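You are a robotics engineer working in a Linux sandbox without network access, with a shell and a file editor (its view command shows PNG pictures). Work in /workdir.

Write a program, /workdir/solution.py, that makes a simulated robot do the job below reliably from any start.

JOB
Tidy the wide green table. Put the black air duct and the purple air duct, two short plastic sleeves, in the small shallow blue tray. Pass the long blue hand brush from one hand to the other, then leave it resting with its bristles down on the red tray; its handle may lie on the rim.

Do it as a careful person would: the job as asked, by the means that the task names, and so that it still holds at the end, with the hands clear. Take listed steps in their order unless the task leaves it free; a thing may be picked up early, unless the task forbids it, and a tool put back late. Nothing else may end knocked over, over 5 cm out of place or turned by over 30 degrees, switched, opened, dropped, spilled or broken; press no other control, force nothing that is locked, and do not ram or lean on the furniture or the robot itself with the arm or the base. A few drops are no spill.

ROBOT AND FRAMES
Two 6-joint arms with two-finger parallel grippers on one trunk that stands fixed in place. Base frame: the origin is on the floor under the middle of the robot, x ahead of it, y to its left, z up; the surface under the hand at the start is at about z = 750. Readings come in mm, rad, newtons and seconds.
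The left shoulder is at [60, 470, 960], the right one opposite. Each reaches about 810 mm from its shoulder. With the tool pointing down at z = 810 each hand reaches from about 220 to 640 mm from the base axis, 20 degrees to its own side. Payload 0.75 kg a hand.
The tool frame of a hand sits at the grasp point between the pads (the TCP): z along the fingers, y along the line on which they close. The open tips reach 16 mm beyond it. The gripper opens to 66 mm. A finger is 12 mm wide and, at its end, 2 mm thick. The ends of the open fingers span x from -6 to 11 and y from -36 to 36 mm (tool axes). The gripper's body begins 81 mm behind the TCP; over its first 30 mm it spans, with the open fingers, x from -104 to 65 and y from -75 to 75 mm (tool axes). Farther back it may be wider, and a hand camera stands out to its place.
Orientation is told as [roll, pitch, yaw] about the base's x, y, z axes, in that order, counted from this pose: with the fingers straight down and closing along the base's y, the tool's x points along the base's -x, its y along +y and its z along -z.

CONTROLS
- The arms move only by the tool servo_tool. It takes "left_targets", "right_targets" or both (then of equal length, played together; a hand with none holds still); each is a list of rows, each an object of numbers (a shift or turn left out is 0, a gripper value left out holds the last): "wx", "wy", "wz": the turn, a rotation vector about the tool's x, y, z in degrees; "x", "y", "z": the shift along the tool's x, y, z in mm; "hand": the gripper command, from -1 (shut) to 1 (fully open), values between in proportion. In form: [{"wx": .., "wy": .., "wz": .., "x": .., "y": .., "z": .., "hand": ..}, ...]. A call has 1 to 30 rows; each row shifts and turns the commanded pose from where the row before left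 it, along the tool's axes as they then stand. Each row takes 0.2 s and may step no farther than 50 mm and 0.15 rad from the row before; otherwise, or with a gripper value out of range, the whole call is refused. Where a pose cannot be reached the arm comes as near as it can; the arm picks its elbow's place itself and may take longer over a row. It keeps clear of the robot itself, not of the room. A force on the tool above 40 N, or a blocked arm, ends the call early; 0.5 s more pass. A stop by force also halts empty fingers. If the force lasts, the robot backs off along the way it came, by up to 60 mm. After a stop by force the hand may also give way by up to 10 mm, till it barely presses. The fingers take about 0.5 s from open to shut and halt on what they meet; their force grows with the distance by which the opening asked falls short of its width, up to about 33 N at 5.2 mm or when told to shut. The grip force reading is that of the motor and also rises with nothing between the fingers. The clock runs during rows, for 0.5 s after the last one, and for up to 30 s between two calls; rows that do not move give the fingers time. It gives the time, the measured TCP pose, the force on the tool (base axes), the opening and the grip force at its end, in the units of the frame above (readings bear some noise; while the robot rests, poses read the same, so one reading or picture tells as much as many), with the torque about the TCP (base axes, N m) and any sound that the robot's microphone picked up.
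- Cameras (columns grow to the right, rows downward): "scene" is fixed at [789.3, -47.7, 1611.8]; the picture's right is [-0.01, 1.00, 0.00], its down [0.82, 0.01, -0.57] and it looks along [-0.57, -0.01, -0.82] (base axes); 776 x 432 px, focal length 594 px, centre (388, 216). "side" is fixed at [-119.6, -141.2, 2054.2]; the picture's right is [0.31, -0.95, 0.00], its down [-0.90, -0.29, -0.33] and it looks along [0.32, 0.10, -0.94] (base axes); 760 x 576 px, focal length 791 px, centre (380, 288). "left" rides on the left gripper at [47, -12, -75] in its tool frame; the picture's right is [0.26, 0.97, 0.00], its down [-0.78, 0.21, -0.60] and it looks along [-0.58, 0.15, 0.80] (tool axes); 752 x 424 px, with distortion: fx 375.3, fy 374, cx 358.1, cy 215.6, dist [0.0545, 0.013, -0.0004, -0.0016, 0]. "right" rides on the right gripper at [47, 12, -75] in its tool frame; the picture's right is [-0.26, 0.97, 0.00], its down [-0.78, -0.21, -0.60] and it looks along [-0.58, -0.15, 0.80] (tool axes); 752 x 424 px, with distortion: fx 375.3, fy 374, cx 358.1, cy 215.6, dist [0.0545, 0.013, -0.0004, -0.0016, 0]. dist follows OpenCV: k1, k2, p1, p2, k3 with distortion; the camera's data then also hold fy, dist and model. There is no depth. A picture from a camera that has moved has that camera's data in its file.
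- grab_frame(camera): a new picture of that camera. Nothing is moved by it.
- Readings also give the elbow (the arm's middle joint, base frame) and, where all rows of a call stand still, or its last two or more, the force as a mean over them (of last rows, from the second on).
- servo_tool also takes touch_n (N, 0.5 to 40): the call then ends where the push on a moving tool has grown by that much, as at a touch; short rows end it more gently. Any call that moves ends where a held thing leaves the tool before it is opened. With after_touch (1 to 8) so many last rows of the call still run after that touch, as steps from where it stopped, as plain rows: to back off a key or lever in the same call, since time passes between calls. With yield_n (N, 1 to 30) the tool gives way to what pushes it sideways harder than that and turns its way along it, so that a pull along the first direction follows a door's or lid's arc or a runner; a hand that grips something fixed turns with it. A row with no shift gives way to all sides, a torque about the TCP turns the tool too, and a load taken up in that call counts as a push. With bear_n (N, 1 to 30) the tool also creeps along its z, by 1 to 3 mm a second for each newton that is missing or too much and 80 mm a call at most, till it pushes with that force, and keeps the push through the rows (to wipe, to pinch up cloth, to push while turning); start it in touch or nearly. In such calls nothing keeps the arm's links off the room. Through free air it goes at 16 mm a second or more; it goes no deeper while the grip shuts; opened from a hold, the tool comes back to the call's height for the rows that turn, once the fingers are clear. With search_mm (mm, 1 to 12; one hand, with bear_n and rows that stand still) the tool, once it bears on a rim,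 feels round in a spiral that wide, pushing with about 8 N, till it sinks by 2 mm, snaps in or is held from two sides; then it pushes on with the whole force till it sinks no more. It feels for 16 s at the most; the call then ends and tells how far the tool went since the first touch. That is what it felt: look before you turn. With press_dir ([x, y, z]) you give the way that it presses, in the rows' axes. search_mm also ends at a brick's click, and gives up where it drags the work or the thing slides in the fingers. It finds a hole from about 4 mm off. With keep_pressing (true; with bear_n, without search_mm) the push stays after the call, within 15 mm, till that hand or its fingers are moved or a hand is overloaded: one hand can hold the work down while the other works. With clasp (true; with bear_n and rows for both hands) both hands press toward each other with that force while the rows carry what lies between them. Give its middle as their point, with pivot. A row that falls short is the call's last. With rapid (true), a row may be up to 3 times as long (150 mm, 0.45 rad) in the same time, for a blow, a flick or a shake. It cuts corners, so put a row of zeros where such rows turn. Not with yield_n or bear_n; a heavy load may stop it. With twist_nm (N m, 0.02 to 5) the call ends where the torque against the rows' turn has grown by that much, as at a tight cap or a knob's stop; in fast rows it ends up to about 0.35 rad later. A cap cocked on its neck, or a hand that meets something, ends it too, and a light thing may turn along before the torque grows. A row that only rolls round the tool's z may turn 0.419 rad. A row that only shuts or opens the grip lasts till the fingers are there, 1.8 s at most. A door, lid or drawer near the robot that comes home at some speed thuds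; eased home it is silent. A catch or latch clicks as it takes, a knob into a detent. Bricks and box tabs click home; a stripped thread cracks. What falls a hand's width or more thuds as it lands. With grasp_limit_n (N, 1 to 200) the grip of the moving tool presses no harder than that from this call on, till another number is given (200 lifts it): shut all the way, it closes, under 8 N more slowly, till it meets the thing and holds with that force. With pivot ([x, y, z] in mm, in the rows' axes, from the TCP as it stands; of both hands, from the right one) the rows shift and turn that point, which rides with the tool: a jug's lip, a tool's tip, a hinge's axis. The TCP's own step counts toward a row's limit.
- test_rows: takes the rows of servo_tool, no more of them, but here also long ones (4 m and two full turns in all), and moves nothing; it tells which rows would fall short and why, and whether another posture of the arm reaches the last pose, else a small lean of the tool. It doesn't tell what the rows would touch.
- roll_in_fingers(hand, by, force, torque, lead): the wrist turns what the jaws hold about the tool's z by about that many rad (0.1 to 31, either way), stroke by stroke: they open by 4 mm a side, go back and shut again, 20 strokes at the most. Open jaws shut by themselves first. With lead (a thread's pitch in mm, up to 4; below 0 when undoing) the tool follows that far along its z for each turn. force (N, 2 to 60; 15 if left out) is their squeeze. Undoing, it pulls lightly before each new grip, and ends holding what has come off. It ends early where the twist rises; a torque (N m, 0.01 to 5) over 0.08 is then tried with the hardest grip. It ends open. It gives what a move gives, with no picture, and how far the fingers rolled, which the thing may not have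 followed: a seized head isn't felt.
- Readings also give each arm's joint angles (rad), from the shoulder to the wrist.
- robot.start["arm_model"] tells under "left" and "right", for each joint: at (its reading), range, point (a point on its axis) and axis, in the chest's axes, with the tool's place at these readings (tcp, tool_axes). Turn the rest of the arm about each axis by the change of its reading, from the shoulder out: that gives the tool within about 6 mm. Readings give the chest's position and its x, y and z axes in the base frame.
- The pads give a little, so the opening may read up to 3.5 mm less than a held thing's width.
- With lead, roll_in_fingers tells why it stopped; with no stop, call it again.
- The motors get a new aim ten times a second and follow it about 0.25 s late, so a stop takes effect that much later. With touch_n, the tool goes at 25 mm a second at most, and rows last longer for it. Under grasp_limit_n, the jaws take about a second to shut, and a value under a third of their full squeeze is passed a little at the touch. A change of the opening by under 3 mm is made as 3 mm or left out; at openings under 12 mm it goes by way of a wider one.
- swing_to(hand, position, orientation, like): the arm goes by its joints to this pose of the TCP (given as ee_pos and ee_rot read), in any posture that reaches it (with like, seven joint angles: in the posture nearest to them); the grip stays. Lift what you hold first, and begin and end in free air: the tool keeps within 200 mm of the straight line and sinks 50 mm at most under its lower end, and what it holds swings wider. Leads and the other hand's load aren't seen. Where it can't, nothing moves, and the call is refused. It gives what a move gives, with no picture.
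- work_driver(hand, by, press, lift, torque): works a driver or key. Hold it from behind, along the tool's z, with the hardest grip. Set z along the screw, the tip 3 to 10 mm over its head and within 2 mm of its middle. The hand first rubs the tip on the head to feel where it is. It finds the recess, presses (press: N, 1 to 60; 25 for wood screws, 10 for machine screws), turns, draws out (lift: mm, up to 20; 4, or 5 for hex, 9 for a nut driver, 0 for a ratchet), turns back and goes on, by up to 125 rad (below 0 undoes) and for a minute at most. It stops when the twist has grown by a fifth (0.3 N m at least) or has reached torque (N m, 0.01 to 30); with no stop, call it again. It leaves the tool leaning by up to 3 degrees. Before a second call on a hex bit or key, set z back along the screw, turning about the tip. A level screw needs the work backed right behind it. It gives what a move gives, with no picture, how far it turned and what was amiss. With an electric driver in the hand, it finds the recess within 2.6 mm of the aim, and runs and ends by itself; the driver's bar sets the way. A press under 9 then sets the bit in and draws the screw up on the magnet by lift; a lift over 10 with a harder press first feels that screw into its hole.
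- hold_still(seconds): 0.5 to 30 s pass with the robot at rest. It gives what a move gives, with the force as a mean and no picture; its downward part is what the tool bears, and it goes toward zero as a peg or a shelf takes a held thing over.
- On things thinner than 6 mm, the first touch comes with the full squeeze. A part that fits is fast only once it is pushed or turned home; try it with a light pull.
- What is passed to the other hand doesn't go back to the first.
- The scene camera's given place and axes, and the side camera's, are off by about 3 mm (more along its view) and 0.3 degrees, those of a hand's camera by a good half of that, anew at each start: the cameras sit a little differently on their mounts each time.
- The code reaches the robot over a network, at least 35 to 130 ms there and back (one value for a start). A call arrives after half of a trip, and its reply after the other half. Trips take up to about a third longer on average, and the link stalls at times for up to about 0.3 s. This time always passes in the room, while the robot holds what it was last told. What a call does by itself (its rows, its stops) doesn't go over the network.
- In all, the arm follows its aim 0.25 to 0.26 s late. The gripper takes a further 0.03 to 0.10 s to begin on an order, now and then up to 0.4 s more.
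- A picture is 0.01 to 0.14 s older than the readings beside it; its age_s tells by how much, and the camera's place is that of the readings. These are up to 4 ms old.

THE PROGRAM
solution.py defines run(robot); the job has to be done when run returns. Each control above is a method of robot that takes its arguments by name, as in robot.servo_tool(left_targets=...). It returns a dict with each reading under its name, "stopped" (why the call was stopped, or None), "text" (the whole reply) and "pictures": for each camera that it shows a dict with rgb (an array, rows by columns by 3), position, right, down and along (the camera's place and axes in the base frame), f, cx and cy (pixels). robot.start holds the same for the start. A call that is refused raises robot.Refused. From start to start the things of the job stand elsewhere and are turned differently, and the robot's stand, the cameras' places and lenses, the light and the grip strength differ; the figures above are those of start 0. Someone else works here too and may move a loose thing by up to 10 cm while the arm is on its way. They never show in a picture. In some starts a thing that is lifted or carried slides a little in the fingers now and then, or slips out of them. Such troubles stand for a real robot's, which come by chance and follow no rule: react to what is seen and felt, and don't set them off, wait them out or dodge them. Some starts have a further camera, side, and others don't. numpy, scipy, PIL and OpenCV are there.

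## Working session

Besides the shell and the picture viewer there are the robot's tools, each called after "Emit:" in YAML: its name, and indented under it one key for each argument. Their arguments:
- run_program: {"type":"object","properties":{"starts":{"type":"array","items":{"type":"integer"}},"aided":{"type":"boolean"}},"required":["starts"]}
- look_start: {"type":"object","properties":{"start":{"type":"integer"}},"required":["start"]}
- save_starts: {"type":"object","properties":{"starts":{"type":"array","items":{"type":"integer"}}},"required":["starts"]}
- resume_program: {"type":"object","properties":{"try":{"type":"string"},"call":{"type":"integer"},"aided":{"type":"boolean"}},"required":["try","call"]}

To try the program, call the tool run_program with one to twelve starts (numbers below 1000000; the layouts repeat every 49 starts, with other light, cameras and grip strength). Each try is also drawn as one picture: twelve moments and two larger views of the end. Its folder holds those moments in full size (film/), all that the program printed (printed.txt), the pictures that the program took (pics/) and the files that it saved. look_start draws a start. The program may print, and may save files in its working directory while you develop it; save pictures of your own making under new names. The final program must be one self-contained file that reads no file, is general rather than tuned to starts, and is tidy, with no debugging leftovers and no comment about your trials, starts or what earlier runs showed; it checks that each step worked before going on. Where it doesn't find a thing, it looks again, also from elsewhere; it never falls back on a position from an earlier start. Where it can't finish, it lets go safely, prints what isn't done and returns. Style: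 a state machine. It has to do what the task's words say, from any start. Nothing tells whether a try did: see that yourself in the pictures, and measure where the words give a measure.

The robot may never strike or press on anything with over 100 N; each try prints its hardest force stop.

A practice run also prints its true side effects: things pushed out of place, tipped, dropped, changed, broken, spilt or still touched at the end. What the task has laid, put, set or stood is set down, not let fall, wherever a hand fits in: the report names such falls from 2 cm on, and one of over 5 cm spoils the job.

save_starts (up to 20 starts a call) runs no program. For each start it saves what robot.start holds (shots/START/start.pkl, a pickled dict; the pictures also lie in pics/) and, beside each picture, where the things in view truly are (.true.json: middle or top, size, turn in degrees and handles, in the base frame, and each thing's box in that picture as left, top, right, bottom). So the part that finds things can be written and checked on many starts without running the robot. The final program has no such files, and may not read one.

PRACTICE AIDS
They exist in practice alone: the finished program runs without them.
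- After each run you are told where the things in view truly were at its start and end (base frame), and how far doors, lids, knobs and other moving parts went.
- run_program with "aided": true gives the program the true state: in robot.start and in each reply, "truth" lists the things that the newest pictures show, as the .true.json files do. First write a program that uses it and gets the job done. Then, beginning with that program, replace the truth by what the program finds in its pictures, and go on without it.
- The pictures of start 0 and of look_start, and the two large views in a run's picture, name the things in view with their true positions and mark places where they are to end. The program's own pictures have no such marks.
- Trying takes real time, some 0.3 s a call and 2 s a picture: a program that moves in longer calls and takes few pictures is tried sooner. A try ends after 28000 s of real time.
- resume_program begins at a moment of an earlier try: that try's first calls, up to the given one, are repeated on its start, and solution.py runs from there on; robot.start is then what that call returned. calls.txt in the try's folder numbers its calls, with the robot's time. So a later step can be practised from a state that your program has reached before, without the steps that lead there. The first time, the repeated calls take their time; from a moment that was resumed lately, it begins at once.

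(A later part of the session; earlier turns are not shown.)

```bash
cd /workdir; cat src/00_head.py src/10_geometry.py src/20_models.py
```

```text
"""Tidies the green table: both air ducts go into the blue tray, then the hand brush is passed
from the right hand to the left and laid, bristles down, in the red tray.

The things are found by fitting their outlines to the pictures. The fixed cameras tell roughly
where they are; the hand cameras tell exactly, and also how far a hand lies from its reading.
"""
import math
from functools import cache
from itertools import product

import cv2
import numpy as np
from scipy import fft
from scipy.linalg import block_diag
from scipy.spatial import ConvexHull
from scipy.spatial.transform import Rotation

TABLE_Z = 750.0
WORK_AREA = (170.0, 640.0, -620.0, 520.0)  # x from, x to, y from, y to
PIXEL_MIDDLE = 0.5
FULL_OPENING = 66.0
CLUTTER_HEIGHT = 60.0
TRAVEL_ROOM = 13.0
# ------------------------------------------------------------------ geometry
# A pose is a 4 x 4 matrix; lengths are in mm and angles in rad.

UP = np.array([0.0, 0.0, 1.0])
TOOL_DOWN = np.diag([-1.0, 1.0, -1.0])
HALF_TURN = np.diag([-1.0, -1.0, 1.0])
UPSIDE_DOWN = np.diag([1.0, -1.0, -1.0])


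def pose(place=(0, 0, 0), axes=None):
    T = np.eye(4)
    T[:3, 3] = place
    if axes is not None:
        T[:3, :3] = axes
    return T


def inverse(T):
    return pose(-T[:3, :3].T @ T[:3, 3], T[:3, :3].T)


def carry(T, points):
    return np.asarray(points, float) @ T[:3, :3].T + T[:3, 3]


def turn(vector):
    return Rotation.from_rotvec(vector).as_matrix()


def turn_of(axes):
    return Rotation.from_matrix(axes[:3, :3]).as_rotvec()


def shifted(T, by):
    return pose(T[:3, 3] + np.asarray(by, float), T[:3, :3])


def nudged(T, step):
    """T, shifted by step[:3] and turned about its own origin by step[3:] (base axes)."""
    return pose(T[:3, 3] + step[:3], turn(step[3:]) @ T[:3, :3])


def step_between(A, B):
    """The step that nudges A onto B."""
    return np.r_[B[:3, 3] - A[:3, 3], turn_of(B[:3, :3] @ A[:3, :3].T)]


def offset(A, B, lever):
    """How far two poses are apart; a turn counts by what it moves the end of a lever."""
    step = step_between(A, B)
    return max(np.linalg.norm(step[:3]), lever * np.linalg.norm(step[3:]))


def unit(v):
    v = np.asarray(v, float)
    return v / (np.linalg.norm(v, axis=-1, keepdims=True) + 1e-12)


def heading(yaw):
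    return np.array([math.cos(yaw), math.sin(yaw), 0.0])


def yaw_of(T):
    return math.atan2(T[1, 0], T[0, 0])


def wrap(angle, period=2 * math.pi):
    return (angle + period / 2) % period - period / 2


def short_of(value, wanted, scale):
    """A cost that grows as a value falls short of what is wanted."""
    return (np.maximum(wanted - value, 0.0) / scale) ** 2


def standing(x, y, yaw=0.0, z=TABLE_Z):
    return pose((x, y, z), turn(UP * yaw))


def tool_axes(yaw, lean=0.0):
    """Fingers down, closing square to the heading yaw, their tips leaning toward that heading."""
    return turn(UP * yaw) @ turn((0, -lean, 0)) @ TOOL_DOWN


def box(x0, x1, y0, y1, z0, z1):
    return np.array([(x, y, z) for x in (x0, x1) for y in (y0, y1) for z in (z0, z1)], float)


def ring(radius, z, count=32):
    a = np.arange(count) * 2 * math.pi / count
    return np.c_[radius * np.cos(a), radius * np.sin(a), np.full(count, float(z))]


class Solid:
    """A convex body."""

    def __init__(self, corners):
        self.hull = ConvexHull(corners)
        self.corners = self.hull.points[self.hull.vertices]
        self.planes = np.unique(self.hull.equations.round(5), axis=0)
        self.middle = (self.corners.min(axis=0) + self.corners.max(axis=0)) / 2
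        self.radius = np.linalg.norm(self.corners - self.middle, axis=1).max()

    def depth(self, points):
        """How far the points lie outside (at least); below zero they are inside."""
        out = np.linalg.norm(points - self.middle, axis=1) - self.radius
        near = out < 40
        out[near] = np.maximum(out[near], (points[near] @ self.planes[:, :3].T + self.planes[:, 3]).max(axis=1))
        return out

    def entry(self, eye, points, grow=0.0):
        """Where the rays from the eye (0) through the points (1) enter; inf where they miss."""
        rays, toward = points - eye, self.middle - eye
        near = toward @ toward - (rays @ toward) ** 2 / (rays ** 2).sum(1) < (self.radius + 2 * grow) ** 2
        found = np.full(len(points), np.inf)
        if near.any():
            rate = rays[near] @ self.planes[:, :3].T
            rate = np.where(np.abs(rate) < 1e-9, 1e-9, rate)
            at = (grow - self.planes[:, :3] @ eye - self.planes[:, 3]) / rate
            enter = np.where(rate < 0, at, 0.0).max(axis=1)
            leave = np.where(rate > 0, at, np.inf).min(axis=1)
            found[near] = np.where(enter < leave, enter, np.inf)
        return found

    def surface(self, spacing):
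        """Points all over the body's faces."""
        points = []
        for a, b, c in self.hull.points[self.hull.simplices]:
            n = math.ceil(max(np.linalg.norm([b - a, c - a, c - b], axis=1)) / spacing)
            points += [a + (i * (b - a) + j * (c - a)) / n for i in range(n + 1) for j in range(n + 1 - i)]
        points = np.vstack([self.corners, points])
        return points[np.unique(np.round(points / spacing), axis=0, return_index=True)[1]]

    def edge_samples(self, spacing):
        """Rows of: a point on an edge, the edge's direction, the normals of its two faces."""
        rows = []
        hull = self.hull
        for face, others in enumerate(hull.neighbors):
            for k, other in enumerate(others):
                n1, n2 = hull.equations[face, :3], hull.equations[other, :3]
                if other < face or n1 @ n2 > 0.99999:
                    continue
                a, b = hull.points[np.delete(hull.simplices[face], k)]
                count = max(1, round(np.linalg.norm(b - a) / spacing))
                for t in (np.arange(count) + 0.5) / count:
                    rows.append((a + t * (b - a), unit(b - a), n1, n2))
        return np.array(rows)


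class Shape:
    """A thing as a union of convex bodies; the coloured ones give its outline in a picture."""

    def __init__(self, colour, coloured, plain=(), spacing=4.0):
        self.colour = colour
        self.coloured = [Solid(c) for c in coloured]
        self.solids = self.coloured + [Solid(c) for c in plain]
        self.edges = [s.edge_samples(spacing) for s in self.coloured]
        self.corners = np.vstack([s.corners for s in self.solids])

    def outline(self, eye):
        """Points of the outline seen from the eye, with its direction and outward normal there."""
        found = []
        for solid, edges in zip(self.coloured, self.edges):
            ray = edges[:, 0] - eye
            edges = edges[(ray * edges[:, 2]).sum(1) * (ray * edges[:, 3]).sum(1) < 0]
            point, along = edges[:, 0], edges[:, 1]
            normal = unit(np.cross(along, point - eye))
            normal *= np.sign((normal * (edges[:, 2] + edges[:, 3])).sum(1))[:, None]
            keep = np.abs((unit(point - eye) * along).sum(1)) < 0.97
            for other in self.solids:
                if other is not solid:
                    behind = np.inf if other in self.coloured else 0.97
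                    keep &= ~(other.entry(eye, point + normal) < behind)
            found.append(np.stack([point, along, normal], 1)[keep])
        return np.vstack(found)
# ------------------------------------------------------------------ the things and the robot
# A thing's frame lies under its middle, on what it stands on, with x along its length.

DUCT_RADIUS, DUCT_HEIGHT = 22.5, 26.0
TRAY_FLOOR, TRAY_RIM = 4.0, 9.0   # the floor's height, the rim's width
BLUE_TRAY, RED_TRAY = (162.0, 92.0, 28.0), (252.0, 172.0, 70.0)
HANDLE_RADIUS, HEAD_HALF_WIDTH = 12.0, 17.4
HEAD_FRONT, BRUSH_BALANCE, HEAD_REAR, HANDLE_END = -142.0, -35.0, 19.0, 142.0
BRISTLES = box(-138, 14, -16, 16, 0, 44.4)
BRISTLE_POINTS = np.array(list(product(range(-130, 10, 8), (-10, 0, 10), (6, 16, 26, 36))), float)


def duct_shape(colour):
    sleeve = np.vstack([ring(DUCT_RADIUS, 0), ring(DUCT_RADIUS, 24.4), ring(21.8, DUCT_HEIGHT)])
    flange = np.vstack([ring(25.6, 0), ring(25.6, 4)])
    return Shape(colour, [sleeve, flange])


def tray_shape(colour, length, width, height):
    a, b = length / 2 - 0.3, width / 2 - 0.3
    lip = np.vstack([box(-a, a, -b, b, height - 13.5, height - 1),
                     box(1 - a, a - 1, 1 - b, b - 1, height - 1, height)])
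    return Shape(colour, [lip, box(6.4 - a, a - 6.4, 6.4 - b, b - 6.4, 0, height - 12)], spacing=6.0)


def tray_walls(length, width, height):
    a, b = length / 2, width / 2
    walls = [box(-a, a, -b, b, 0, TRAY_FLOOR)]
    for s in (-1, 1):
        walls += [box(s * a, s * (a - TRAY_RIM), -b, b, 0, height), box(-a, a, s * b, s * (b - TRAY_RIM), 0, height)]
    return [Solid(w) for w in walls]


def handle_axis(x):
    """The point of the handle's axis at x, in the brush's frame."""
    return np.array([x, 0.0, 57.5 + 0.069 * x])


def brush_shape():
    head = [(x, s * (half - inset), z)
            for z, inset in ((44.4, 2.7), (47.1, 0), (56.6, 0), (59.3, 2.7))
            for x, half in ((HEAD_FRONT + inset, 12.6), (-106, HEAD_HALF_WIDTH), (HEAD_REAR - inset, HEAD_HALF_WIDTH))
            for s in (-1, 1)]
    sections = [(-3, 11.7, 11.0), (18, 11.7, 12.6), (60, 12.1, 12.6), (108, 11.3, 12.4),
                (130, 10.7, 9.0), (138, 8.0, 6.7), (HANDLE_END, 3.2, 2.7)]
    handle = np.vstack([handle_axis(x) + ring(1, 0, 16)[:, [2, 0, 1]] * (0, wide, high)
                        for x, wide, high in sections])
    return Shape("blue", [np.array(head), handle], plain=[BRISTLES])


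def finger_solid(side):
    """A finger in the tool frame, as it stands with the gripper shut."""
    tip, root = box(0, 10.5, 0, side * 2, 15, 15), box(-25, 24, 0, side * 28, -52, -52)
    return Solid(np.vstack([tip, root]))


FINGERS = {side: (finger_solid(side), Solid(box(-26, 30, 0, side * 42, -81, -48))) for side in (-1, 1)}
PALM = [Solid(box(-36, 36, -62, 62, -120, -81)), Solid(box(-104, -30, -27, 27, -135, -81)),
        Solid(box(30, 65, -24, 24, -111, -66)), Solid(box(-36, 36, -38, 38, -225, -120))]
PLATFORM = Solid(box(-250, 178, -610, 610, 785, 834))


def hand_bodies(opening, with_palm=True):
    """The hand's bodies with their poses in the tool frame."""
    bodies = [(s, pose((0, side * opening / 2, 0))) for side, solids in FINGERS.items() for s in solids]
    return bodies + [(s, np.eye(4)) for s in PALM] * with_palm


FINGER_POINTS = {side: np.vstack([tip.surface(4.0), root.surface(12.0)]) for side, (tip, root) in FINGERS.items()}
PALM_POINTS = np.vstack([s.surface(13.0) for s in PALM])


@cache
def hand_points(opening):
    return np.vstack([PALM_POINTS] + [points + (0, side * opening / 2, 0) for side, points in FINGER_POINTS.items()])


def link_solid(a, b, radius):
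    return Solid(np.vstack([p + box(-1, 1, -1, 1, -1, 1) * radius for p in (a, b)]))


class Thing:
    """A thing of the job: its shape, its top's plan for the search, and where it is thought to be."""

    def __init__(self, name, shape, plan, top, period, middle=(0, 0, 0), attitudes=(), size=None):
        self.name, self.shape, self.top, self.period = name, shape, top, period
        self.plan = plan                      # convex polygons
        self.middle = np.array(middle, float)
        self.attitudes = attitudes            # the ways in which it can lie
        self.size = size                      # a tray's length, width and height
        self.obstacle = tray_walls(*size) if size else shape.solids
        self.points = np.vstack([s.surface(10.0) for s in shape.solids])
        self.pose = None
        self.askew = False                    # it may lie in any way and on anything
        self.not_at = []                      # places where it was sought in vain
        self.witnesses = []                   # the fixed cameras' pictures of it since it fell

    def set_on(self, spot, attitude):
        """Its pose, turned so, with its middle over a spot and its lowest point on it."""
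        x, y, _ = attitude @ self.middle
        return spot @ pose((-x, -y, -(self.points @ attitude[2]).min()), attitude)

    def inset(self, points):
        """How far the points lie within a tray's outer edge, seen from above."""
        return (np.array(self.size[:2]) / 2 - np.abs(carry(inverse(self.pose), points)[..., :2])).min(axis=-1)


def make_things():
    def rectangle(x0, x1, half):
        return np.array([(x0, -half), (x1, -half), (x1, half), (x0, half)])

    things = [Thing(f"{colour} tray", tray_shape(colour, *size), [rectangle(-size[0] / 2, size[0] / 2, size[1] / 2)],
                    size[2] - 4, math.pi, size=size)
              for colour, size in (("red", RED_TRAY), ("blue", BLUE_TRAY))]
    rolled = [turn(UP * yaw) @ turn((roll, 0, 0)) for yaw in (0, math.pi) for roll in (0, -math.pi / 2, math.pi / 2)]
    things.append(Thing("brush", brush_shape(),
                        [rectangle(HEAD_FRONT, HEAD_REAR, HEAD_HALF_WIDTH), rectangle(0, HANDLE_END, HANDLE_RADIUS)],
                        57.0, 2 * math.pi, (BRUSH_BALANCE, 0, 52), rolled))
    tipped = [np.eye(3), UPSIDE_DOWN] + [turn(UP * k * math.pi / 4) @ turn((0, math.pi / 2, 0)) for k in range(8)]
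    things += [Thing(f"{colour} duct", duct_shape(colour), [ring(DUCT_RADIUS, 0)[:, :2]], 18.0, 0.0,
                     (0, 0, DUCT_HEIGHT / 2), tipped)
               for colour in ("purple", "black")]
    return {t.name: t for t in things}
```

```bash
cd /workdir; cat src/30_vision.py src/40_arm.py
```

```text
# ------------------------------------------------------------------ pictures

def ramp(x, low, high):
    return np.clip((x - low) / (high - low), 0.0, 1.0)


def colour_maps(rgb):
    """How surely each pixel has each colour of the job, from 0 to 1."""
    r, g, b = cv2.split(cv2.GaussianBlur(rgb, (0, 0), 0.7))
    total = r + g + b + 30
    green = (g - np.maximum(r, b)) / total
    table = green > 0.035
    light = np.median(total[table]) if table.mean() > 0.02 else 330.0
    maps = {
        "blue": ramp(np.minimum(b - g, 0.6 * (b - r)) / total, 0.04, 0.085),
        "red": ramp((r - np.maximum(g, b)) / total, 0.08, 0.17),
        "purple": ramp((np.minimum(r, b) - g) / total, 0.0, 0.05) * ramp((r - g) / total, 0.01, 0.05),
    }
    straw = ramp((g - b) / total, 0.015, 0.04) * ramp((r - g) / total, -0.015, 0.01) * (1 - maps["red"])
    grey = ramp(np.maximum(np.abs(g - r), np.abs(g - b)) / total, 0.065, 0.035) * ramp(total / light, 1.6, 1.3)
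    dark = ramp(total / light, 0.6, 0.42)
    plain = 1 - np.maximum.reduce(list(maps.values()))
    maps["black"] = np.maximum(grey, dark) * plain
    maps["white"] = ramp(green, 0.035, 0.015) * ramp(total / light, 1.25, 1.55) * plain
    return {**maps, "straw": straw}


def sample(image, pixels):
    flat = pixels.reshape(-1, 2).astype(np.float32)
    parts = [cv2.remap(image, flat[None, i:i + 30000], None, cv2.INTER_LINEAR)[0]
             for i in range(0, len(flat), 30000)]
    return np.concatenate(parts).reshape(pixels.shape[:-1] + image.shape[2:])


def picture_pose(picture):
    axes = np.array([picture[k] for k in ("right", "down", "along")]).T
    return pose(picture["position"], Rotation.from_matrix(axes).as_matrix())


class View:
    """A picture, its camera's pose, and the bodies that stand in its way."""

    def __init__(self, picture):
        self.rgb = np.asarray(picture["rgb"], np.float32)
        self.maps = colour_maps(self.rgb)
        self.pose = picture_pose(picture)
        self.focal = np.array([picture["f"], picture.get("fy", picture["f"])])
        self.centre = np.array([picture["cx"], picture["cy"]]) - PIXEL_MIDDLE
        self.dist = picture.get("dist", np.zeros(5))
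        self.size = np.array(self.rgb.shape[1::-1])
        self.riding = []    # (solid, pose in the camera's frame, margin)
        self.standing = []  # (solid, pose in the base frame, margin)

    def pixels(self, local):
        """Where points of the camera's frame show; those behind it land far outside."""
        z = local[..., 2]
        x, y = np.clip(np.moveaxis(local[..., :2], -1, 0) / np.maximum(z, 1e-3), -3, 3)
        k1, k2, p1, p2, k3 = self.dist
        r2 = x * x + y * y
        gain = 1 + r2 * (k1 + r2 * (k2 + r2 * k3))
        u = x * gain + 2 * p1 * x * y + p2 * (r2 + 2 * x * x)
        v = y * gain + 2 * p2 * x * y + p1 * (r2 + 2 * y * y)
        return np.where(z[..., None] > 5, np.stack([u, v], -1) * self.focal + self.centre, -1e4)

    def project(self, points):
        return self.pixels(carry(inverse(self.pose), points))

    def inside(self, pixels, border=1.0):
        return ((pixels >= border) & (pixels <= self.size - 1 - border)).all(axis=-1)

    def blocked(self, points, others=()):
        """Which points lie behind the robot or behind the other bodies."""
        hidden = np.zeros(len(points), bool)
        bodies = [(s, self.pose @ T, m) for s, T, m in self.riding] + self.standing + list(others)
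        for solid, T, margin in bodies:
            back = inverse(T)
            hidden |= solid.entry(carry(back, self.pose[:3, 3]), carry(back, points), margin) < 1
        return hidden

    def outline(self, shape, T, others=()):
        """The visible outline of a shape at T: its points, their pixels, their outward normals,
        and how many points the whole outline has."""
        rows = shape.outline(carry(inverse(T), self.pose[:3, 3]))
        world = carry(T, rows[:, 0])
        at = self.project(world)
        keep = self.inside(at, 4)
        keep[keep] = ~self.blocked(world[keep], others)
        rows, world, at = rows[keep], world[keep], at[keep]
        along = unit(self.project(world + 0.2 * rows[:, 1] @ T[:3, :3].T) - at)
        out = self.project(world + 0.2 * rows[:, 2] @ T[:3, :3].T) - at
        normal = np.c_[along[:, 1], -along[:, 0]]
        return rows[:, 0], at, normal * np.sign((normal * out).sum(1))[:, None], len(keep)

    def straw(self, guess):
        """How much of what a guess at the brush leaves bare of its bristles has their colour."""
        points = carry(guess.pose, BRISTLE_POINTS)
        at = self.project(points)
        bare = self.inside(at) & ~self.blocked(points, guess.hiders + guess.bodies()[:-1])
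        return (sample(self.maps["straw"], at)[bare].sum() + 4) / (bare.sum() + 8)

    def edges(self, colour, at, normal, reach):
        """Seeks the colour's end along each normal: how far off it is, and how clear (0 to 1)."""
        span = 3 if reach < 8 else 5
        t = np.arange(-reach - span, reach + span + 1)
        spots = at[:, None] + t[None, :, None] * normal[:, None]
        line = sample(self.maps[colour], spots)
        total = np.cumsum(np.c_[np.zeros(len(at)), line], axis=1)
        k = np.arange(span, len(t) - span)
        drop = (total[:, k] - total[:, k - span] - total[:, k + span + 1] + total[:, k + 1]) / span
        drop *= self.inside(spots[:, k - span]) & self.inside(spots[:, k + span])
        best = (drop * (1 - 0.3 * np.abs(t[k]) / reach)).argmax(axis=1)
        off = t[k][best].astype(float)
        fine = np.arange(-3, 3.01, 0.5)
        mix = sample(self.rgb, at[:, None] + (off[:, None] + fine)[..., None] * normal[:, None])
        inner, outer = mix[:, :2].mean(1), mix[:, -2:].mean(1)
        contrast = inner - outer
        share = ((mix - outer[:, None]) * contrast[:, None]).sum(2) / ((contrast ** 2).sum(1)[:, None] + 1)
        off += np.clip(share, 0, 1).sum(1) * 0.5 - 3.25
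        return off, drop[np.arange(len(at)), best]


class Guess:
    """A thing's supposed pose; the rows of spread are steps by which that may well be off."""

    def __init__(self, thing, T, spread):
        self.shape, self.solids = thing.shape, thing.obstacle
        self.pose, self.prior, self.spread = T, T, spread
        self.remaining = spread   # the spread that remains after a fit
        self.hiders = []    # further bodies that may stand in front of it
        self.whole = 0      # the points of its outline,
        self.in_view = 0    # those of them that could show,
        self.telling = 0    # those that have a background of another colour,
        self.seen = 0       # and those that the picture confirms
        self.closeness = 0  # how snugly the outline lies on the edges, from 0 to 1

    @property
    def share(self):
        return self.seen / max(self.telling, 1)

    def confirmed(self):
        return self.share > 0.56 and self.seen >= max(12, 0.08 * self.whole, 0.35 * self.in_view)

    def doubtful(self):
        return self.share < 0.72 and self.telling >= max(15, 0.12 * self.whole)

    def refuted(self):
        return self.share < 0.4 and self.telling >= max(8, 0.08 * self.whole)

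    def bodies(self, margin=1.0):
        return [(solid, self.pose, margin) for solid in self.solids]


def fit(view, guesses, camera_spread, reaches, camera_prior=None):
    """Moves the guesses and the view's camera till the outlines lie on the picture's edges."""
    prior = view.pose if camera_prior is None else camera_prior
    firmness = block_diag(*[np.linalg.inv(s.T @ s) for s in [camera_spread] + [g.spread for g in guesses]])
    for reach in reaches:
        matches = []
        for g in guesses:
            others = g.hiders + [b for o in guesses if o is not g for b in o.bodies()]
            local, at, normal, g.whole = view.outline(g.shape, g.pose, others)
            g.in_view, g.telling, g.seen, g.closeness = len(at), 0, 0, 0
            if len(at):
                off, clear = view.edges(g.shape.colour, at, normal, reach)
                good = clear > 0.3
                close = 1.5 + 0.5 * view.focal[0] / np.linalg.norm(carry(g.pose, local) - view.pose[:3, 3], axis=1)
                seen = good & (np.abs(off) < close)
                alike = np.minimum(*(sample(view.maps[g.shape.colour], at + d * normal) for d in (-3, 4))) > 0.6
                g.seen, g.telling = int(seen.sum()), int((seen | ~alike).sum())
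                g.closeness = (good / (1 + (2 * off / close) ** 2)).sum() / (g.telling + 5)
                matches.append((g, local[good], (at + off[:, None] * normal)[good], normal[good],
                                clear[good] * min(1.0, 40 / len(at))))
        for soft in (reach * 0.6, reach * 0.35, reach * 0.25):
            info = firmness.copy()
            pull = -info @ np.concatenate([step_between(prior, view.pose)]
                                          + [step_between(g.prior, g.pose) for g in guesses])
            for g, local, target, normal, weight in matches:
                world = carry(g.pose, local)
                at = view.project(world)
                miss = ((at - target) * normal).sum(1)
                slope = np.stack([((view.project(world + 0.1 * e) - at) * normal).sum(1) * 10
                                  for e in np.eye(3)], 1)
                J = np.zeros((len(world), len(info)))
                J[:, :6] = -np.c_[slope, np.cross(world - view.pose[:3, 3], slope)]
                k = 6 + 6 * guesses.index(g)
                J[:, k:k + 6] = np.c_[slope, np.cross(world - g.pose[:3, 3], slope)]
                w = weight / (1 + (miss / soft) ** 2) ** 2 / max(1.0, 0.25 * reach) ** 2
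                info += J.T @ (J * w[:, None])
                pull -= J.T @ (w * miss)
            step = np.linalg.solve(info, pull).reshape(-1, 6)
            view.pose = nudged(view.pose, step[0])
            for g, s in zip(guesses, step[1:]):
                g.pose = nudged(g.pose, s)
    doubt = np.linalg.inv(info)
    for k, g in enumerate(guesses, 1):
        g.remaining = np.linalg.cholesky(doubt[6 * k:6 * k + 6, 6 * k:6 * k + 6]).T


def match_scores(view, guess, poses):
    """How well the outline would part its colour from the rest, for each pose in the camera's frame."""
    local, _, normal, _ = view.outline(guess.shape, guess.pose, guess.hiders)
    if len(local) < 5:
        return np.zeros(len(poses))
    pick = np.linspace(0, len(local) - 1, min(len(local), 60)).astype(int)
    at = view.pixels(local[pick] @ poses[:, :3, :3].transpose(0, 2, 1) + poses[:, None, :3, 3])
    image, normal = view.maps[guess.shape.colour], normal[pick]
    drop = sum(sample(image, at - d * normal) - sample(image, at + d * normal) for d in (2, 5, 9)) / 3
    return (drop * view.inside(at, 5)).sum(1)


def align(view, guesses, widest):
    """Turns the view's camera, by up to the widest angle, to where the guesses match best."""
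    while widest > 0.01:
        across, roll = np.linspace(-widest, widest, 17), np.linspace(-widest, widest, 5) * 0.6
        turns = np.stack(np.meshgrid(across, across, roll), -1).reshape(-1, 3)
        changes = np.tile(np.eye(4), (len(turns), 1, 1))
        changes[:, :3, :3] = turn(turns)
        scores = -np.linalg.norm(turns, axis=1) / widest
        for g in guesses:
            trust = 0.5 if g.shape.colour == "black" else 1.0
            scores += trust * match_scores(view, g, changes @ inverse(view.pose) @ g.pose)
        view.pose = view.pose @ inverse(changes[scores.argmax()])
        widest /= 4


def jiggle(view, guess):
    """Moves a guess, within what it may be off, to where it matches best."""
    trials = np.random.default_rng(0).normal(size=(1200, len(guess.spread)))
    trials[0] = 0
    for scale in (1.0, 0.5, 0.25):
        steps = trials @ guess.spread * scale
        poses = np.tile(guess.pose, (len(steps), 1, 1))
        poses[:, :3, :3] = turn(steps[:, 3:]) @ guess.pose[:3, :3]
        poses[:, :3, 3] += steps[:, :3]
        scores = match_scores(view, guess, inverse(view.pose) @ poses) - 0.3 * scale ** 2 * (trials ** 2).sum(1)
        guess.pose = poses[scores.argmax()]


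def search(view, thing, others, count=3):
    """The likeliest poses of a thing that stands anywhere on the table, each with its score."""
    cell = 5.0 if thing.period else 4.0
    xs, ys = np.arange(*WORK_AREA[:2], cell), np.arange(*WORK_AREA[2:], cell)
    grid = np.stack(np.meshgrid(xs, ys, [TABLE_Z + thing.top], indexing="ij"), -1).reshape(-1, 3)
    at = view.project(grid)
    known = view.inside(at)
    known[known] = ~view.blocked(grid[known], others)
    wanted = unwanted = view.maps[thing.shape.colour]
    if thing.shape.colour == "black":  # other things have dark holes, too
        wanted = wanted - 2 * view.maps["purple"] - view.maps["white"]
        unwanted = unwanted + view.maps["white"]
    layers = np.array([sample(wanted, at) * known, sample(unwanted, at) * known, known], np.float32)
    half = int(max(np.linalg.norm(p, axis=1).max() for p in thing.plan) / cell) + 7
    size = [fft.next_fast_len(n + 2 * half, real=True) for n in (len(xs), len(ys))]
    layers = fft.rfft2(layers.reshape(3, len(xs), -1), size)
    yaws = np.arange(0, thing.period, math.pi / 26) if thing.period else np.zeros(1)
    scores = []
    for yaw in yaws:
        core = np.zeros((2 * half + 1,) * 2, np.uint8)
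        for polygon in thing.plan:
            corners = half - (polygon @ turn(UP * yaw)[:2, :2].T)[:, ::-1] / cell
            cv2.fillConvexPoly(core, np.round(corners).astype(np.int32), 1)
        near, far = (cv2.dilate(core, cv2.getStructuringElement(cv2.MORPH_ELLIPSE, (n, n))) for n in (3, 11))
        core, halo = (fft.rfft2(m.astype(np.float32) / np.float32(m.sum()), size) for m in (core, far - near))
        sums = fft.irfft2(np.array([layers[0] * core, layers[2] * core, layers[1] * halo, layers[2] * halo]), size)
        inner, inner_seen, outer, outer_seen = sums[:, half:half + len(xs), half:half + len(ys)]
        contrast = inner / (inner_seen + 0.03) - (outer + 0.03) / (outer_seen + 0.03)
        scores.append(np.sqrt(np.maximum(inner_seen, 0)) * contrast)
    scores, found = np.array(scores), []
    for _ in range(count):
        k, i, j = np.unravel_index(scores.argmax(), scores.shape)
        if scores[k, i, j] < 0.2:
            break
        found.append((standing(xs[i], ys[j], yaws[k]), scores[k, i, j]))
        alike = np.abs(wrap(yaws - yaws[k], thing.period or 1.0)) < 0.5
        scores[alike, max(i - 7, 0):i + 8, max(j - 7, 0):j + 8] = -1
    return found
# ------------------------------------------------------------------ the arms

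class Linkage:
    """One arm's kinematics: waist, shoulder, elbow and a wrist of three crossing axes."""

    def __init__(self, model, chest):
        self.used = [i for i, (low, high) in enumerate(model["range"]) if high > low]
        at = np.array(model["at"])[self.used]
        self.limits = np.array(model["range"])[self.used]
        points = carry(chest, np.array(model["point"])[self.used])
        axes = unit(np.array(model["axis"])[self.used])
        self.shoulder = points[1]
        upper, fore = points[2] - points[1], points[4] - points[2]
        tool = carry(chest, model["tcp"]) - points[4]
        self.upper, self.fore, self.tool = (np.linalg.norm(v) for v in (upper, fore, tool))
        self.signs = np.sign([axes[0, 2], 1, 1, axes[3] @ fore, 1, axes[5] @ tool])
        ahead = heading(self.signs[0] * at[0])
        self.upper_rise = math.atan2(upper[2], upper @ ahead) + at[1]  # both with the joints at zero
        self.fore_rise = math.atan2(fore[2], fore @ ahead) + at[1] + at[2]
        self.rest_axes = turn((0, -math.pi / 2, 0)) @ TOOL_DOWN

    def joints(self, q):
        """Where the shoulder, the elbow and the wrist are."""
        ahead, rise, pitch = heading(self.signs[0] * q[0]), self.upper_rise - q[1], q[1] + q[2] - self.fore_rise
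        elbow = self.shoulder + self.upper * (math.cos(rise) * ahead + math.sin(rise) * UP)
        return self.shoulder, elbow, elbow + self.fore * (math.cos(pitch) * ahead - math.sin(pitch) * UP)

    def forward(self, q):
        a = q * self.signs
        forearm = Rotation.from_euler("ZY", [a[0], a[1] + a[2] - self.fore_rise])
        axes = (forearm * Rotation.from_euler("XYX", a[3:])).as_matrix()
        return pose(self.joints(q)[2] + self.tool * axes[:, 0], axes @ self.rest_axes)

    def spare(self, T):
        """How much farther from the shoulder the wrist could be than it is with the tool at T."""
        wrist = T[..., :3, 3] - self.tool * T[..., :3, 2]
        return self.upper + self.fore - np.linalg.norm(wrist - self.shoulder, axis=-1)

    def solve(self, T, near=None):
        """The joint angles for a pose: nearest to given ones, or else with the wrist bent down."""
        x, y, z = T[:3, 3] - self.tool * T[:3, 2] - self.shoulder
        span = self.upper + self.fore - max(self.spare(T), 0.01)
        waist, rise = math.atan2(y, x), math.atan2(z, math.hypot(x, y))
        upper, fore = (math.acos(np.clip((a * a + span * span - b * b) / (2 * a * span), -1, 1))
                       for a, b in ((self.upper, self.fore), (self.fore, self.upper)))
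        shoulder, pitch = self.upper_rise - rise - upper, fore - rise
        M = Rotation.from_euler("ZY", [waist, pitch]).as_matrix().T @ T[:3, :3] @ self.rest_axes.T
        options = []
        for s in (1, -1):
            wrist = (math.atan2(s * M[1, 0], -s * M[2, 0]), s * math.acos(np.clip(M[0, 0], -1, 1)),
                     math.atan2(s * M[0, 1], s * M[0, 2]))
            q = np.array([waist, shoulder, pitch + self.fore_rise - shoulder, *wrist]) * self.signs
            options.append(q if near is None else near + wrap(q - near))
        return options[0] if near is None else min(options, key=lambda q: np.abs(q - near).sum())

    def play(self, q):
        """How far the joints are from the nearest of their limits."""
        return min((q - self.limits[:, 0]).min(), (self.limits[:, 1] - q).min())


def tool_pose(reply, side):
    return pose(reply[f"{side}_ee_pos"],
                Rotation.from_euler("xyz", reply[f"{side}_ee_rot"]).as_matrix() @ TOOL_DOWN)


class Stopped(Exception):
    """A move ended early: by a force, a blocked arm or a lost load."""

    def __init__(self, arm, why):
        super().__init__(why)
        self.arm = arm


class Arm:
    """Moves one hand to true poses, allowing for its joints' friction and its readings' error."""

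    def __init__(self, robot, side, note):
        start = robot.start
        self.robot, self.side, self.note = robot, side, note
        self.link = Linkage(start["arm_model"][side], pose(start["chest position"]))
        self.update(start)
        self.camera = inverse(self.reading) @ picture_pose(start["pictures"][side])
        self.aim = self.reading              # the commanded pose
        self.way = np.zeros(6)               # which way each joint last went
        self.lag_up = np.array([3, 13, 4, 5, 7, 5]) / 1000    # how far each joint trails its command
        self.lag_down = np.array([-2, -20, -11, -3, -5, -6]) / 1000
        self.skew = np.zeros(6)              # the step from the read pose to the true one
        self.skew_known = False
        self.load, self.grip = None, None    # the held thing, and its pose in the tool frame
        self.sag = 0.0                       # the angle by which that may sink between the pads
        self.troubles = []                   # the poses at which something went wrong

    def update(self, reply):
        self.reading = tool_pose(reply, self.side)
        self.q = self.link.solve(self.reading, np.array(reply[f"{self.side}_joint angles"])[self.link.used])
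        self.opening = reply[f"{self.side}_grip_width"]

    def see_at(self, reading):
        self.reading, self.q = reading, self.link.solve(reading, self.q)

    @property
    def pose(self):
        return nudged(self.reading, self.skew)

    def as_read(self, T):
        return nudged(T, -self.skew)

    def pose_at(self, q):
        return nudged(self.link.forward(q), self.skew)

    def stretch(self, T):
        """The cost of reaching as far as T, one pose or many; inf where it is too far."""
        spare = self.link.spare(T - pose(self.skew[:3]) + np.eye(4))
        return np.where(spare < 20, math.inf, short_of(spare, 80, 22) ** 2)

    def twist(self, T):
        """The cost of the joints' angles at T, and of earlier troubles near it; inf at a joint's limit."""
        q = self.link.solve(self.as_read(T))
        play = self.link.play(q)
        if play < 0.08:
            return math.inf
        troubles = sum(12 * math.exp(-(offset(T, where, 100) / 30) ** 2) for where in self.troubles)
        return short_of(play, 0.3, 0.12) + short_of(abs(q[4]), 0.5, 0.15) + troubles

    def strain(self, T):
        stretch = float(self.stretch(T))
        return stretch + (self.twist(T) if stretch < math.inf else 0)

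    def relief(self):
        """The shift that eases a far-stretched arm, in which friction reads as a great force."""
        shoulder, _, wrist = self.link.joints(self.q)
        return unit(shoulder - wrist) * max(65 - self.link.spare(self.reading), 0.0)

    def weight_factor(self, q):
        """The shoulder trails the more in lifting, the farther out the wrist is."""
        shoulder, _, wrist = self.link.joints(q)
        return np.array([1, (np.linalg.norm((wrist - shoulder)[:2]) / 400) ** 1.5, 1, 1, 1, 1])

    def send(self, rows, **options):
        for i in range(0, len(rows), 30):
            try:
                reply = self.robot.servo_tool(**{f"{self.side}_targets": rows[i:i + 30]}, **options)
            except self.robot.Refused as refusal:
                self.aim = self.reading
                raise Stopped(self, str(refusal)) from refusal
            self.note(reply)
            if reply["stopped"]:
                self.aim = self.reading
                raise Stopped(self, reply["stopped"])

    def follow(self, path, **options):
        """Leads the joints through these angles, each commanded ahead by its expected lag."""
        last = self.q
        lag = self.link.solve(self.aim, last) - last
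        rows, driven = [], np.zeros(6, bool)
        for q in path:
            going = np.abs(q - last) > 0.0012
            self.way = np.where(going, np.sign(q - last), self.way)
            lag = np.where(going, np.where(self.way > 0, self.lag_up, self.lag_down * self.weight_factor(q)), lag)
            last = np.where(going, q, last)
            driven |= going
            aim = self.link.forward(q + lag)
            step = step_between(self.aim, aim)
            count = math.ceil(max(np.linalg.norm(step[:3]) / 48, np.linalg.norm(step[3:]) / 0.145, 0.1))
            for _ in range(count):
                local = (step.reshape(2, 3) / count) @ self.aim[:3, :3]
                values = [*local[0], *np.degrees(local[1])]
                rows.append(dict(zip(("x", "y", "z", "wx", "wy", "wz"), map(float, values))))
                self.aim = nudged(self.aim, step / count)
        self.send(rows, **options)
        self.learn_lag(driven)

    def learn_lag(self, driven):
        """Notes how far the joints trail. More than friction explains means that the robot cut the command short."""
        lag, factor = self.link.solve(self.aim, self.q) - self.q, self.weight_factor(self.q)
        up, down = np.clip(lag, -0.008, 0.03), np.clip(lag, -0.045 * factor, 0.008)
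        self.lag_up = np.where(driven & (self.way > 0), up, self.lag_up)
        self.lag_down = np.where(driven & (self.way < 0), down / factor, self.lag_down)
        likely = np.where(self.way > 0, up, down)
        self.debug_lag(lag, likely)  # DEV
        if np.abs(lag - likely)[driven].max(initial=0) > 0.012:
            self.aim = self.link.forward(self.q + likely)

    def line(self, q, T, pace, long_way=False):
        """Joint angles along the straight line from q to the true pose T, about pace mm apart."""
        start = self.link.forward(q)
        step = step_between(start, self.as_read(T))
        if long_way:
            step[3:] -= 2 * math.pi * unit(step[3:])
        count = math.ceil(max(np.linalg.norm(step[:3]), 260 * np.linalg.norm(step[3:]), 0.1) / pace)
        path = []
        for k in range(1, count + 1):
            q = self.link.solve(nudged(start, step * k / count), q)
            path.append(q)
        return path

    def sweep(self, q, T, pace):
        """Joint angles from q to the true pose T, all joints turning evenly."""
        change = self.link.solve(self.as_read(T)) - q
        poses = [self.link.forward(q + change * t) for t in np.linspace(0, 1, 9)]
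        steps = np.array([step_between(a, b) for a, b in zip(poses, poses[1:])])
        length = max(np.linalg.norm(steps[:, :3], axis=1).sum(), 260 * np.linalg.norm(steps[:, 3:], axis=1).sum(),
                     150 * np.abs(change).max(), 0.1)
        count = math.ceil(length / pace)
        return [q + change * k / count for k in range(1, count + 1)]

    def ways(self, q, T, pace):
        """The smooth paths from q to the true pose T, the plainest first."""
        end = self.link.solve(self.as_read(T))
        about_vertical = abs(unit(step_between(self.pose_at(q), T)[3:])[2]) > 0.95
        for long_way in (False, True)[:1 + bool(about_vertical)]:
            path = self.line(q, T, pace, long_way)
            smooth = np.abs(np.diff([q] + path, axis=0)).max() < 0.012 * pace
            if smooth and np.abs(path[-1] - end).max() < 0.01 and min(map(self.link.play, path)) > 0.03:
                yield path
        yield self.sweep(q, T, pace)

    def move(self, T, pace=20.0, within=None):
        """Goes straight to the true pose T, and corrects till it is within that many mm."""
        self.follow(self.line(self.q, T, pace))
        for _ in range(3 if within else 0):
            if self.miss(T) < within:
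                break
            self.follow(self.line(self.q, T, pace))

    def draw_back(self, by):
        self.move(self.pose @ pose((0, 0, -by)), pace=12.0)

    def miss(self, T):
        return offset(self.pose, T, 100)

    def set_opening(self, opening):
        self.send([{"hand": float(np.clip(2 * opening / FULL_OPENING - 1, -1, 1))}])

    def bodies(self, margin):
        """The arm's and the hand's bodies, with their poses in the base frame."""
        shoulder, elbow, wrist = self.link.joints(self.q)
        links = [link_solid(shoulder - 90 * UP, shoulder - 50 * UP, 60), link_solid(shoulder, elbow, 28),
                 link_solid(elbow, wrist, 30)]
        return ([(s, np.eye(4), margin) for s in links]
                + [(s, self.pose @ T, margin) for s, T in hand_bodies(self.opening)])

    def holds(self):
        return self.load is not None and self.opening > 12

    def points(self, T):
        """Points all over the hand at T, and over its load, as far down as that may sink."""
        points = carry(T, hand_points(self.opening))
        if self.load is None:
            return points
        load = carry(T @ self.grip, self.load.points)
        load[:, 2] -= self.sag * np.linalg.norm(load[:, :2] - T[:2, 3], axis=1)
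        return np.vstack([points, load])

    def shows(self, T, points):
        """The share of the points that the hand's camera would see from T, past the fingers."""
        local = carry(inverse(T), points)
        seen = carry(inverse(self.camera), local)
        free = (np.abs(seen[:, :2]) < seen[:, 2:] * (0.85, 0.5)).all(axis=1)
        for solid, place in hand_bodies(self.opening, with_palm=False):
            free &= solid.entry(self.camera[:3, 3] - place[:3, 3], local - place[:3, 3]) > 1
        return free.mean()
```

```bash
cd /workdir; cat src/45_world.py
```

```text
# ------------------------------------------------------------------ what is known of the table

def loose(shift, angle):
    """The spread of a pose that may be off in every way."""
    return np.diag([shift] * 3 + [angle] * 3)


RIGID = loose(1e-3, 1e-5)


def at_rest(thing, T, shift, angle):
    """The spread of a thing that rests at T: on something level, unless it lies askew."""
    if not thing.askew:
        return np.diag([shift, shift, 0.3, 1e-3, 1e-3, angle if thing.period else 1e-4])
    turns = T[:3, :3].T * np.array([[angle], [angle], [angle if thing.period else 1e-4]])
    return block_diag(np.diag([shift, shift, shift / 3]), turns)


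def in_fingers(hand, T, shift, angle):
    """The spread of a held thing at T: it may slide and pivot between the pads, and be off in every way."""
    x, y, z = hand[:3, :3].T
    pivot = np.r_[np.cross(y, T[:3, 3] - hand[:3, 3]), y]
    return np.vstack([loose(shift, angle), np.r_[5 * x, 0, 0, 0], np.r_[5 * z, 0, 0, 0], 0.14 * pivot])


def distance(A, B):
    return np.linalg.norm(A[:2, 3] - B[:2, 3])


def gap(points, bodies):
    """The least distance between the points and the bodies, up to 40 mm; below zero they overlap."""
    low, high = points.min(axis=0), points.max(axis=0)
    least = 40.0
    for solid, T, _ in bodies:
        corners = carry(T, solid.corners)
        near_low, near_high = corners.min(axis=0) - max(least, 0), corners.max(axis=0) + max(least, 0)
        if (near_low < high).all() and (low < near_high).all():
            near = points[((near_low < points) & (points < near_high)).all(axis=1)]
            least = solid.depth(carry(inverse(T), near)).min(initial=least)
    return least


class World:
    """The things' poses and the arms, kept up to date from the pictures and the readings."""

    def __init__(self, robot):
        self.robot = robot
        self.things = make_things()
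        self.arms = {side: Arm(robot, side, self.note) for side in ("left", "right")}
        self.fixed = [c for c in ("scene", "side") if c in robot.start["pictures"]]
        self.camera_poses = {}
        self.cells = np.stack(np.meshgrid(np.arange(*WORK_AREA[:2], 8.0), np.arange(*WORK_AREA[2:], 8.0),
                                          [TABLE_Z + 20], indexing="ij"), -1)[:, :, 0]
        self.white = np.zeros(self.cells.shape[:2], np.uint8)
        self.clutter_away = np.full(self.white.shape, 100.0, np.float32)
        self.changes = 0            # how often a thing has been found elsewhere than it was
        self.near_edge = math.inf   # the table is known to reach this near to the robot

    def note(self, reply):
        for arm in self.arms.values():
            arm.update(reply)

    def other(self, arm):
        return next(a for a in self.arms.values() if a is not arm)

    def holder(self, thing):
        return next((arm for arm in self.arms.values() if arm.load is thing), None)

    def resting(self):
        return [t for t in self.things.values() if t.pose is not None and not self.holder(t)]

    def in_the_way(self, thing=None):
        """The bodies of the resting things but this one."""
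        return [(s, t.pose, 1.0) for t in self.resting() if t is not thing for s in t.obstacle]

    def obstacles(self, but=None):
        return self.in_the_way(but) + [(PLATFORM, np.eye(4), 0.0)]

    def around(self, arm):
        """All that this arm has to keep clear of, the other arm and its load included."""
        other = self.other(arm)
        load = [(s, other.pose @ other.grip, 0.0) for s in other.load.obstacle] if other.load else []
        return self.obstacles() + other.bodies(0.0) + load

    def support(self, points):
        """The height of the table or the tray under each point."""
        height = np.full(len(points), TABLE_Z)
        for tray in self.resting():
            if tray.size:
                inset = tray.inset(points)
                height += np.where(inset > TRAY_RIM, TRAY_FLOOR, tray.size[2]) * (inset > 0)
        return height

    def note_clutter(self, view):
        """Marks where this picture shows the white parts that are no business of the job."""
        cells = self.cells.reshape(-1, 3)
        at = view.project(cells)
        known = view.inside(at)
        known[known] = ~view.blocked(cells[known], self.in_the_way())
        if known.any():
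            self.white.reshape(-1)[known] = sample(view.maps["white"], at[known]) > 0.5
        solid = cv2.morphologyEx(self.white, cv2.MORPH_OPEN, np.ones((2, 2), np.uint8))
        self.clutter_away = 8.0 * np.minimum(cv2.distanceTransform(1 - solid, cv2.DIST_L2, 3), 12) - 4

    def clutter_gap(self, points):
        at = np.clip((points[:, :2] - self.cells[0, 0, :2]) / 8, 0, np.array(self.white.shape) - 1)
        return np.maximum(sample(self.clutter_away, at[:, ::-1]), points[:, 2] - TABLE_Z - CLUTTER_HEIGHT).min()

    def view(self, camera):
        picture = self.robot.grab_frame(camera=camera)["pictures"][camera]
        view = View(picture)
        view.standing = [(PLATFORM, np.eye(4), 0.0)]
        for arm in self.arms.values():
            if arm.side == camera:
                arm.see_at(view.pose @ inverse(arm.camera))
                view.pose = arm.pose @ arm.camera
                view.riding = [(s, inverse(arm.camera) @ T, 1.5) for s, T in hand_bodies(arm.opening, with_palm=False)]
            else:
                view.standing += arm.bodies(4.0)
        view.pose = self.camera_poses.get(camera, view.pose)
        return view

    def loads(self, but=None):
        """The bodies of the held things but this one."""
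        return [(s, arm.pose @ arm.grip, 4.0) for arm in self.arms.values()
                if arm.load and arm.load is not but for s in arm.load.obstacle]

    def refine(self, view, thing, T, reaches, spread):
        """Fits one thing to a picture, from the pose T on."""
        guess = Guess(thing, T, spread)
        guess.hiders = self.in_the_way(thing) + self.loads(thing)
        jiggle(view, guess)
        fit(view, [guess], RIGID, reaches)
        return guess

    def triangulate(self, view, thing, T, spread):
        """Fits a thing to this picture and to the others of it in turn; each fit narrows down the next."""
        guesses = []
        for picture in [view] + [w for w in thing.witnesses if w is not view]:
            guess = self.refine(picture, thing, T, (10, 6, 4, 3), spread)
            if guess.confirmed():
                T, spread = guess.pose, np.vstack([guess.remaining, loose(1.5, 0.005)])
            elif not guesses:
                return guess, 0.0
            guesses.append(guess)
        credit = 1.0
        for picture in reversed([view] + [w for w in thing.witnesses if w is not view]):
            guess = self.refine(picture, thing, T, (4, 3), loose(1.5, 0.005))
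            credit *= 0.1 + (guess.closeness if guess.telling > 0.2 * guess.whole or picture is view else 0.4)
            credit *= 0.3 + picture.straw(guess) if thing.askew and thing.period else 1.0
        return guess, credit

    def ways_to_lie(self, view, thing, T):
        """The poses, with their spreads, in which a thing may lie if it shows about where it would at T."""
        if not thing.askew:
            return [(T, at_rest(thing, T, 12.0, 0.12))]
        ray, ways = unit(view.pose[:3, 3] - carry(T, thing.middle)), []
        for attitude in thing.attitudes:
            start = thing.set_on(standing(*carry(T, thing.middle * (0, 0, 1))[:2], yaw_of(T) * bool(thing.period)), attitude)
            start[:3, 3] += (thing.top - carry(start, thing.middle)[2] + TABLE_Z) * UP
            depth = np.r_[ray * thing.top / 2, 0, 0, 0]
            ways.append((start, np.vstack([at_rest(thing, start, 12.0, 0.2), depth])))
        return ways

    def seek(self, view, thing):
        """Seeks a thing all over a picture: its pose and how surely it is there, or None."""
        places = search(view, thing, self.in_the_way(thing) + self.loads(thing))
        if thing.askew and thing.pose is not None:
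            places.append((standing(*carry(thing.pose, thing.middle * (0, 0, 1))[:2], yaw_of(thing.pose)), 0.7))
        best = None
        for place, score in places:
            for T, spread in self.ways_to_lie(view, thing, place):
                guess, credit = self.triangulate(view, thing, T, spread)
                merit = score ** (0.3 if thing.askew else 1) * credit * min(1.0, 2 * guess.in_view / guess.whole)
                if thing.pose is not None:
                    merit /= 1 + (distance(guess.pose, thing.pose) / 120) ** 2
                self.debug_seek(thing, place, merit, guess)  # DEV
                shunned = any(distance(guess.pose, wrong) < 25 for wrong in thing.not_at)
                if guess.confirmed() and score * guess.share > 0.2 and not shunned and (not best or merit > best[1]):
                    best = guess.pose, merit
        return best

    def track(self, view, holder, shift, angle):
        """Finds how a thing now sits in the fingers; tells whether the picture shows it there."""
        thing, T = holder.load, holder.pose @ holder.grip
        guess = self.refine(view, thing, T, (16, 10, 6, 4, 3), in_fingers(holder.pose, T, shift, angle))
        if guess.confirmed():
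            holder.grip = inverse(holder.pose) @ guess.pose
        thing.pose = holder.pose @ holder.grip
        return guess

    def relocate(self, thing, T):
        """Notes that a thing has been moved, and with a tray what lies in it."""
        if thing.pose is not None and T is not None:
            if offset(T, thing.pose, 80) < 9 and not thing.askew:
                return
            for inner in self.resting() if thing.size else ():
                if not inner.size and thing.inset(carry(inner.pose, inner.middle)) > 0:
                    turned = wrap(yaw_of(T) - yaw_of(thing.pose), math.pi)
                    inner.pose = standing(*T[:2, 3], turned) @ shifted(inner.pose, -thing.pose[:3, 3])
        thing.pose = T
        self.changes += 1

    def find_again(self, views, thing):
        """Where the fixed cameras show a thing; its last pose where they can't tell, None where it is gone."""
        gone = thing.pose is None
        if not gone:
            spread = at_rest(thing, thing.pose, 10.0, 0.06)
            checks = [self.refine(view, thing, thing.pose, (5, 3, 3), spread) for view in views]
            best = max(checks, key=lambda g: g.seen * g.confirmed())
            if best.confirmed() and not (thing.period and best.doubtful()):
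                return thing.pose if thing.askew and offset(best.pose, thing.pose, 80) < 15 else best.pose
            gone = not best.confirmed() and any(g.refuted() for g in checks)
            if not (gone or thing.period and any(g.doubtful() for g in checks)):
                return thing.pose
        thing.witnesses = views * thing.askew
        found = [s for s in (self.seek(view, thing) for view in views) if s]
        return max(found, key=lambda s: s[1])[0] if found else None if gone else thing.pose

    def survey(self, things, forget=True):
        """Checks these things with the fixed cameras, and seeks those that are not where they were."""
        views = {camera: self.view(camera) for camera in self.fixed}
        for thing in things:
            if self.holder(thing):
                guess = self.track(views["scene"], self.holder(thing), 2.0, 0.02)
                self.debug(views["scene"], [guess], None, "held")  # DEV
                continue
            T = self.find_again(list(views.values()), thing)
            if T is not thing.pose and (forget or T is not None):
                self.relocate(thing, T)
        for camera, view in views.items():
            guesses = [Guess(t, t.pose, at_rest(t, t.pose, 1.5, 0.01)) for t in self.resting() if not t.askew]
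            align(view, guesses, 0.015)
            fit(view, guesses, loose(4.0, 0.005), (6, 4, 3))
            if sum(g.confirmed() for g in guesses) >= 2 and not any(g.doubtful() and g.whole > 80 for g in guesses):
                self.camera_poses[camera] = view.pose
            self.note_clutter(view)
            self.debug(view, guesses + [Guess(t, t.pose, RIGID) for t in self.resting() if t.askew], None, camera)  # DEV

    def bearings(self, arm):
        """A new picture of a hand's camera, with that camera and the resting things fitted to it."""
        widest, play = (0.05, loose(4.0, 0.02)) if arm.skew_known else (0.17, loose(9.0, 0.05))
        for last_try in (False, True):
            view = self.view(arm.side)
            expected, changes = view.pose, self.changes
            guesses = {t: Guess(t, t.pose, at_rest(t, t.pose, 3.0, 0.02)) for t in self.resting() if not t.askew}
            askew = [(s, t.pose, 4.0) for t in self.resting() if t.askew for s in t.obstacle]
            for guess in guesses.values():
                guess.hiders = self.loads() + askew
            align(view, list(guesses.values()), widest)
            fit(view, list(guesses.values()), play, (16, 12, 8, 5, 3))
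            jumped = arm.skew_known and offset(view.pose, expected, 150) > 14
            suspects = [t for t, g in guesses.items() if g.doubtful() or jumped and g.in_view]
            if suspects and not last_try:
                self.debug(view, list(guesses.values()), arm, "suspect")  # DEV
                self.survey(suspects, forget=False)
            if self.changes == changes:
                break
        if not any(g.confirmed() for g in guesses.values()):
            view.pose = expected
        return view, guesses, expected, play

    def look(self, arm, target=None, anew=False):
        """Takes a picture with a hand's camera, to learn the hand's true pose and the things' poses.

        Tells whether the target is there: True, False, or None where the picture leaves it open.
        """
        view, guesses, expected, play = self.bearings(arm)
        marks = {t: g for t, g in guesses.items() if g.confirmed()}
        if target and not (target in marks or target.askew or self.holder(target)):
            found = self.seek(view, target)
            if found:
                marks[target] = guesses[target] = Guess(target, found[0], at_rest(target, found[0], 6.0, 0.05))
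        if marks:
            fit(view, list(marks.values()), play, (4, 3, 3), expected)
            arm.skew = step_between(arm.reading, view.pose @ inverse(arm.camera))
            arm.skew_known = True
        for thing, guess in marks.items():
            thing.pose = guess.pose
        if target and target.askew and not self.holder(target):
            found = self.seek(view, target) if anew else None
            T = found[0] if found else target.pose
            if T is not None:
                guesses[target] = self.refine(view, target, T, (10, 6, 4, 3), at_rest(target, T, 5.0, 0.05))
                target.pose = guesses[target].pose if guesses[target].confirmed() else target.pose
        for holder in self.arms.values():
            if holder.load:
                guesses[holder.load] = self.track(view, holder, *((1.0, 0.01) if holder is arm else (5.0, 0.03)))
        if not self.loads():
            self.note_clutter(view)
        self.debug(view, list(guesses.values()), arm)  # DEV
        guess = guesses.get(target)
        return None if guess is None else True if guess.confirmed() else False if guess.refuted() else None

    def travel(self, arm, goal):
        """Takes a hand to a pose, as low as the things and the other arm allow."""
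        bodies, pace = self.around(arm), 24.0 if arm.load else 40.0

        def room(T):
            points = arm.points(T)
            return min(gap(points, bodies), self.clutter_gap(points), points[:, 2].min() - TABLE_Z)

        def raised(T, level):
            return shifted(T, UP * max(level - T[2, 3], 0.0))

        def routes():
            for level in min(arm.pose[2, 3], goal[2, 3]) + np.array([0, 15, 30, 45, 60, 80, 100, 130, 170, 220]):
                start, end = raised(arm.pose, level), raised(goal, level)
                for path in arm.ways(arm.link.solve(arm.as_read(start), arm.q), end, pace):
                    yield min(room(T) for T in [start] + [arm.pose_at(q) for q in path]), start, path, end

        best = None
        for route in routes():
            best = route if best is None or route[0] > best[0] + 2 else best
            if best[0] >= TRAVEL_ROOM:
                break
        _, start, path, end = best
        self.debug_route(arm, best)  # DEV
        if start[2, 3] > arm.pose[2, 3] + 1:
            arm.move(start, pace / 2)
        arm.follow(path)
        if end[2, 3] > goal[2, 3] + 1:
            arm.move(goal, pace / 2)
```

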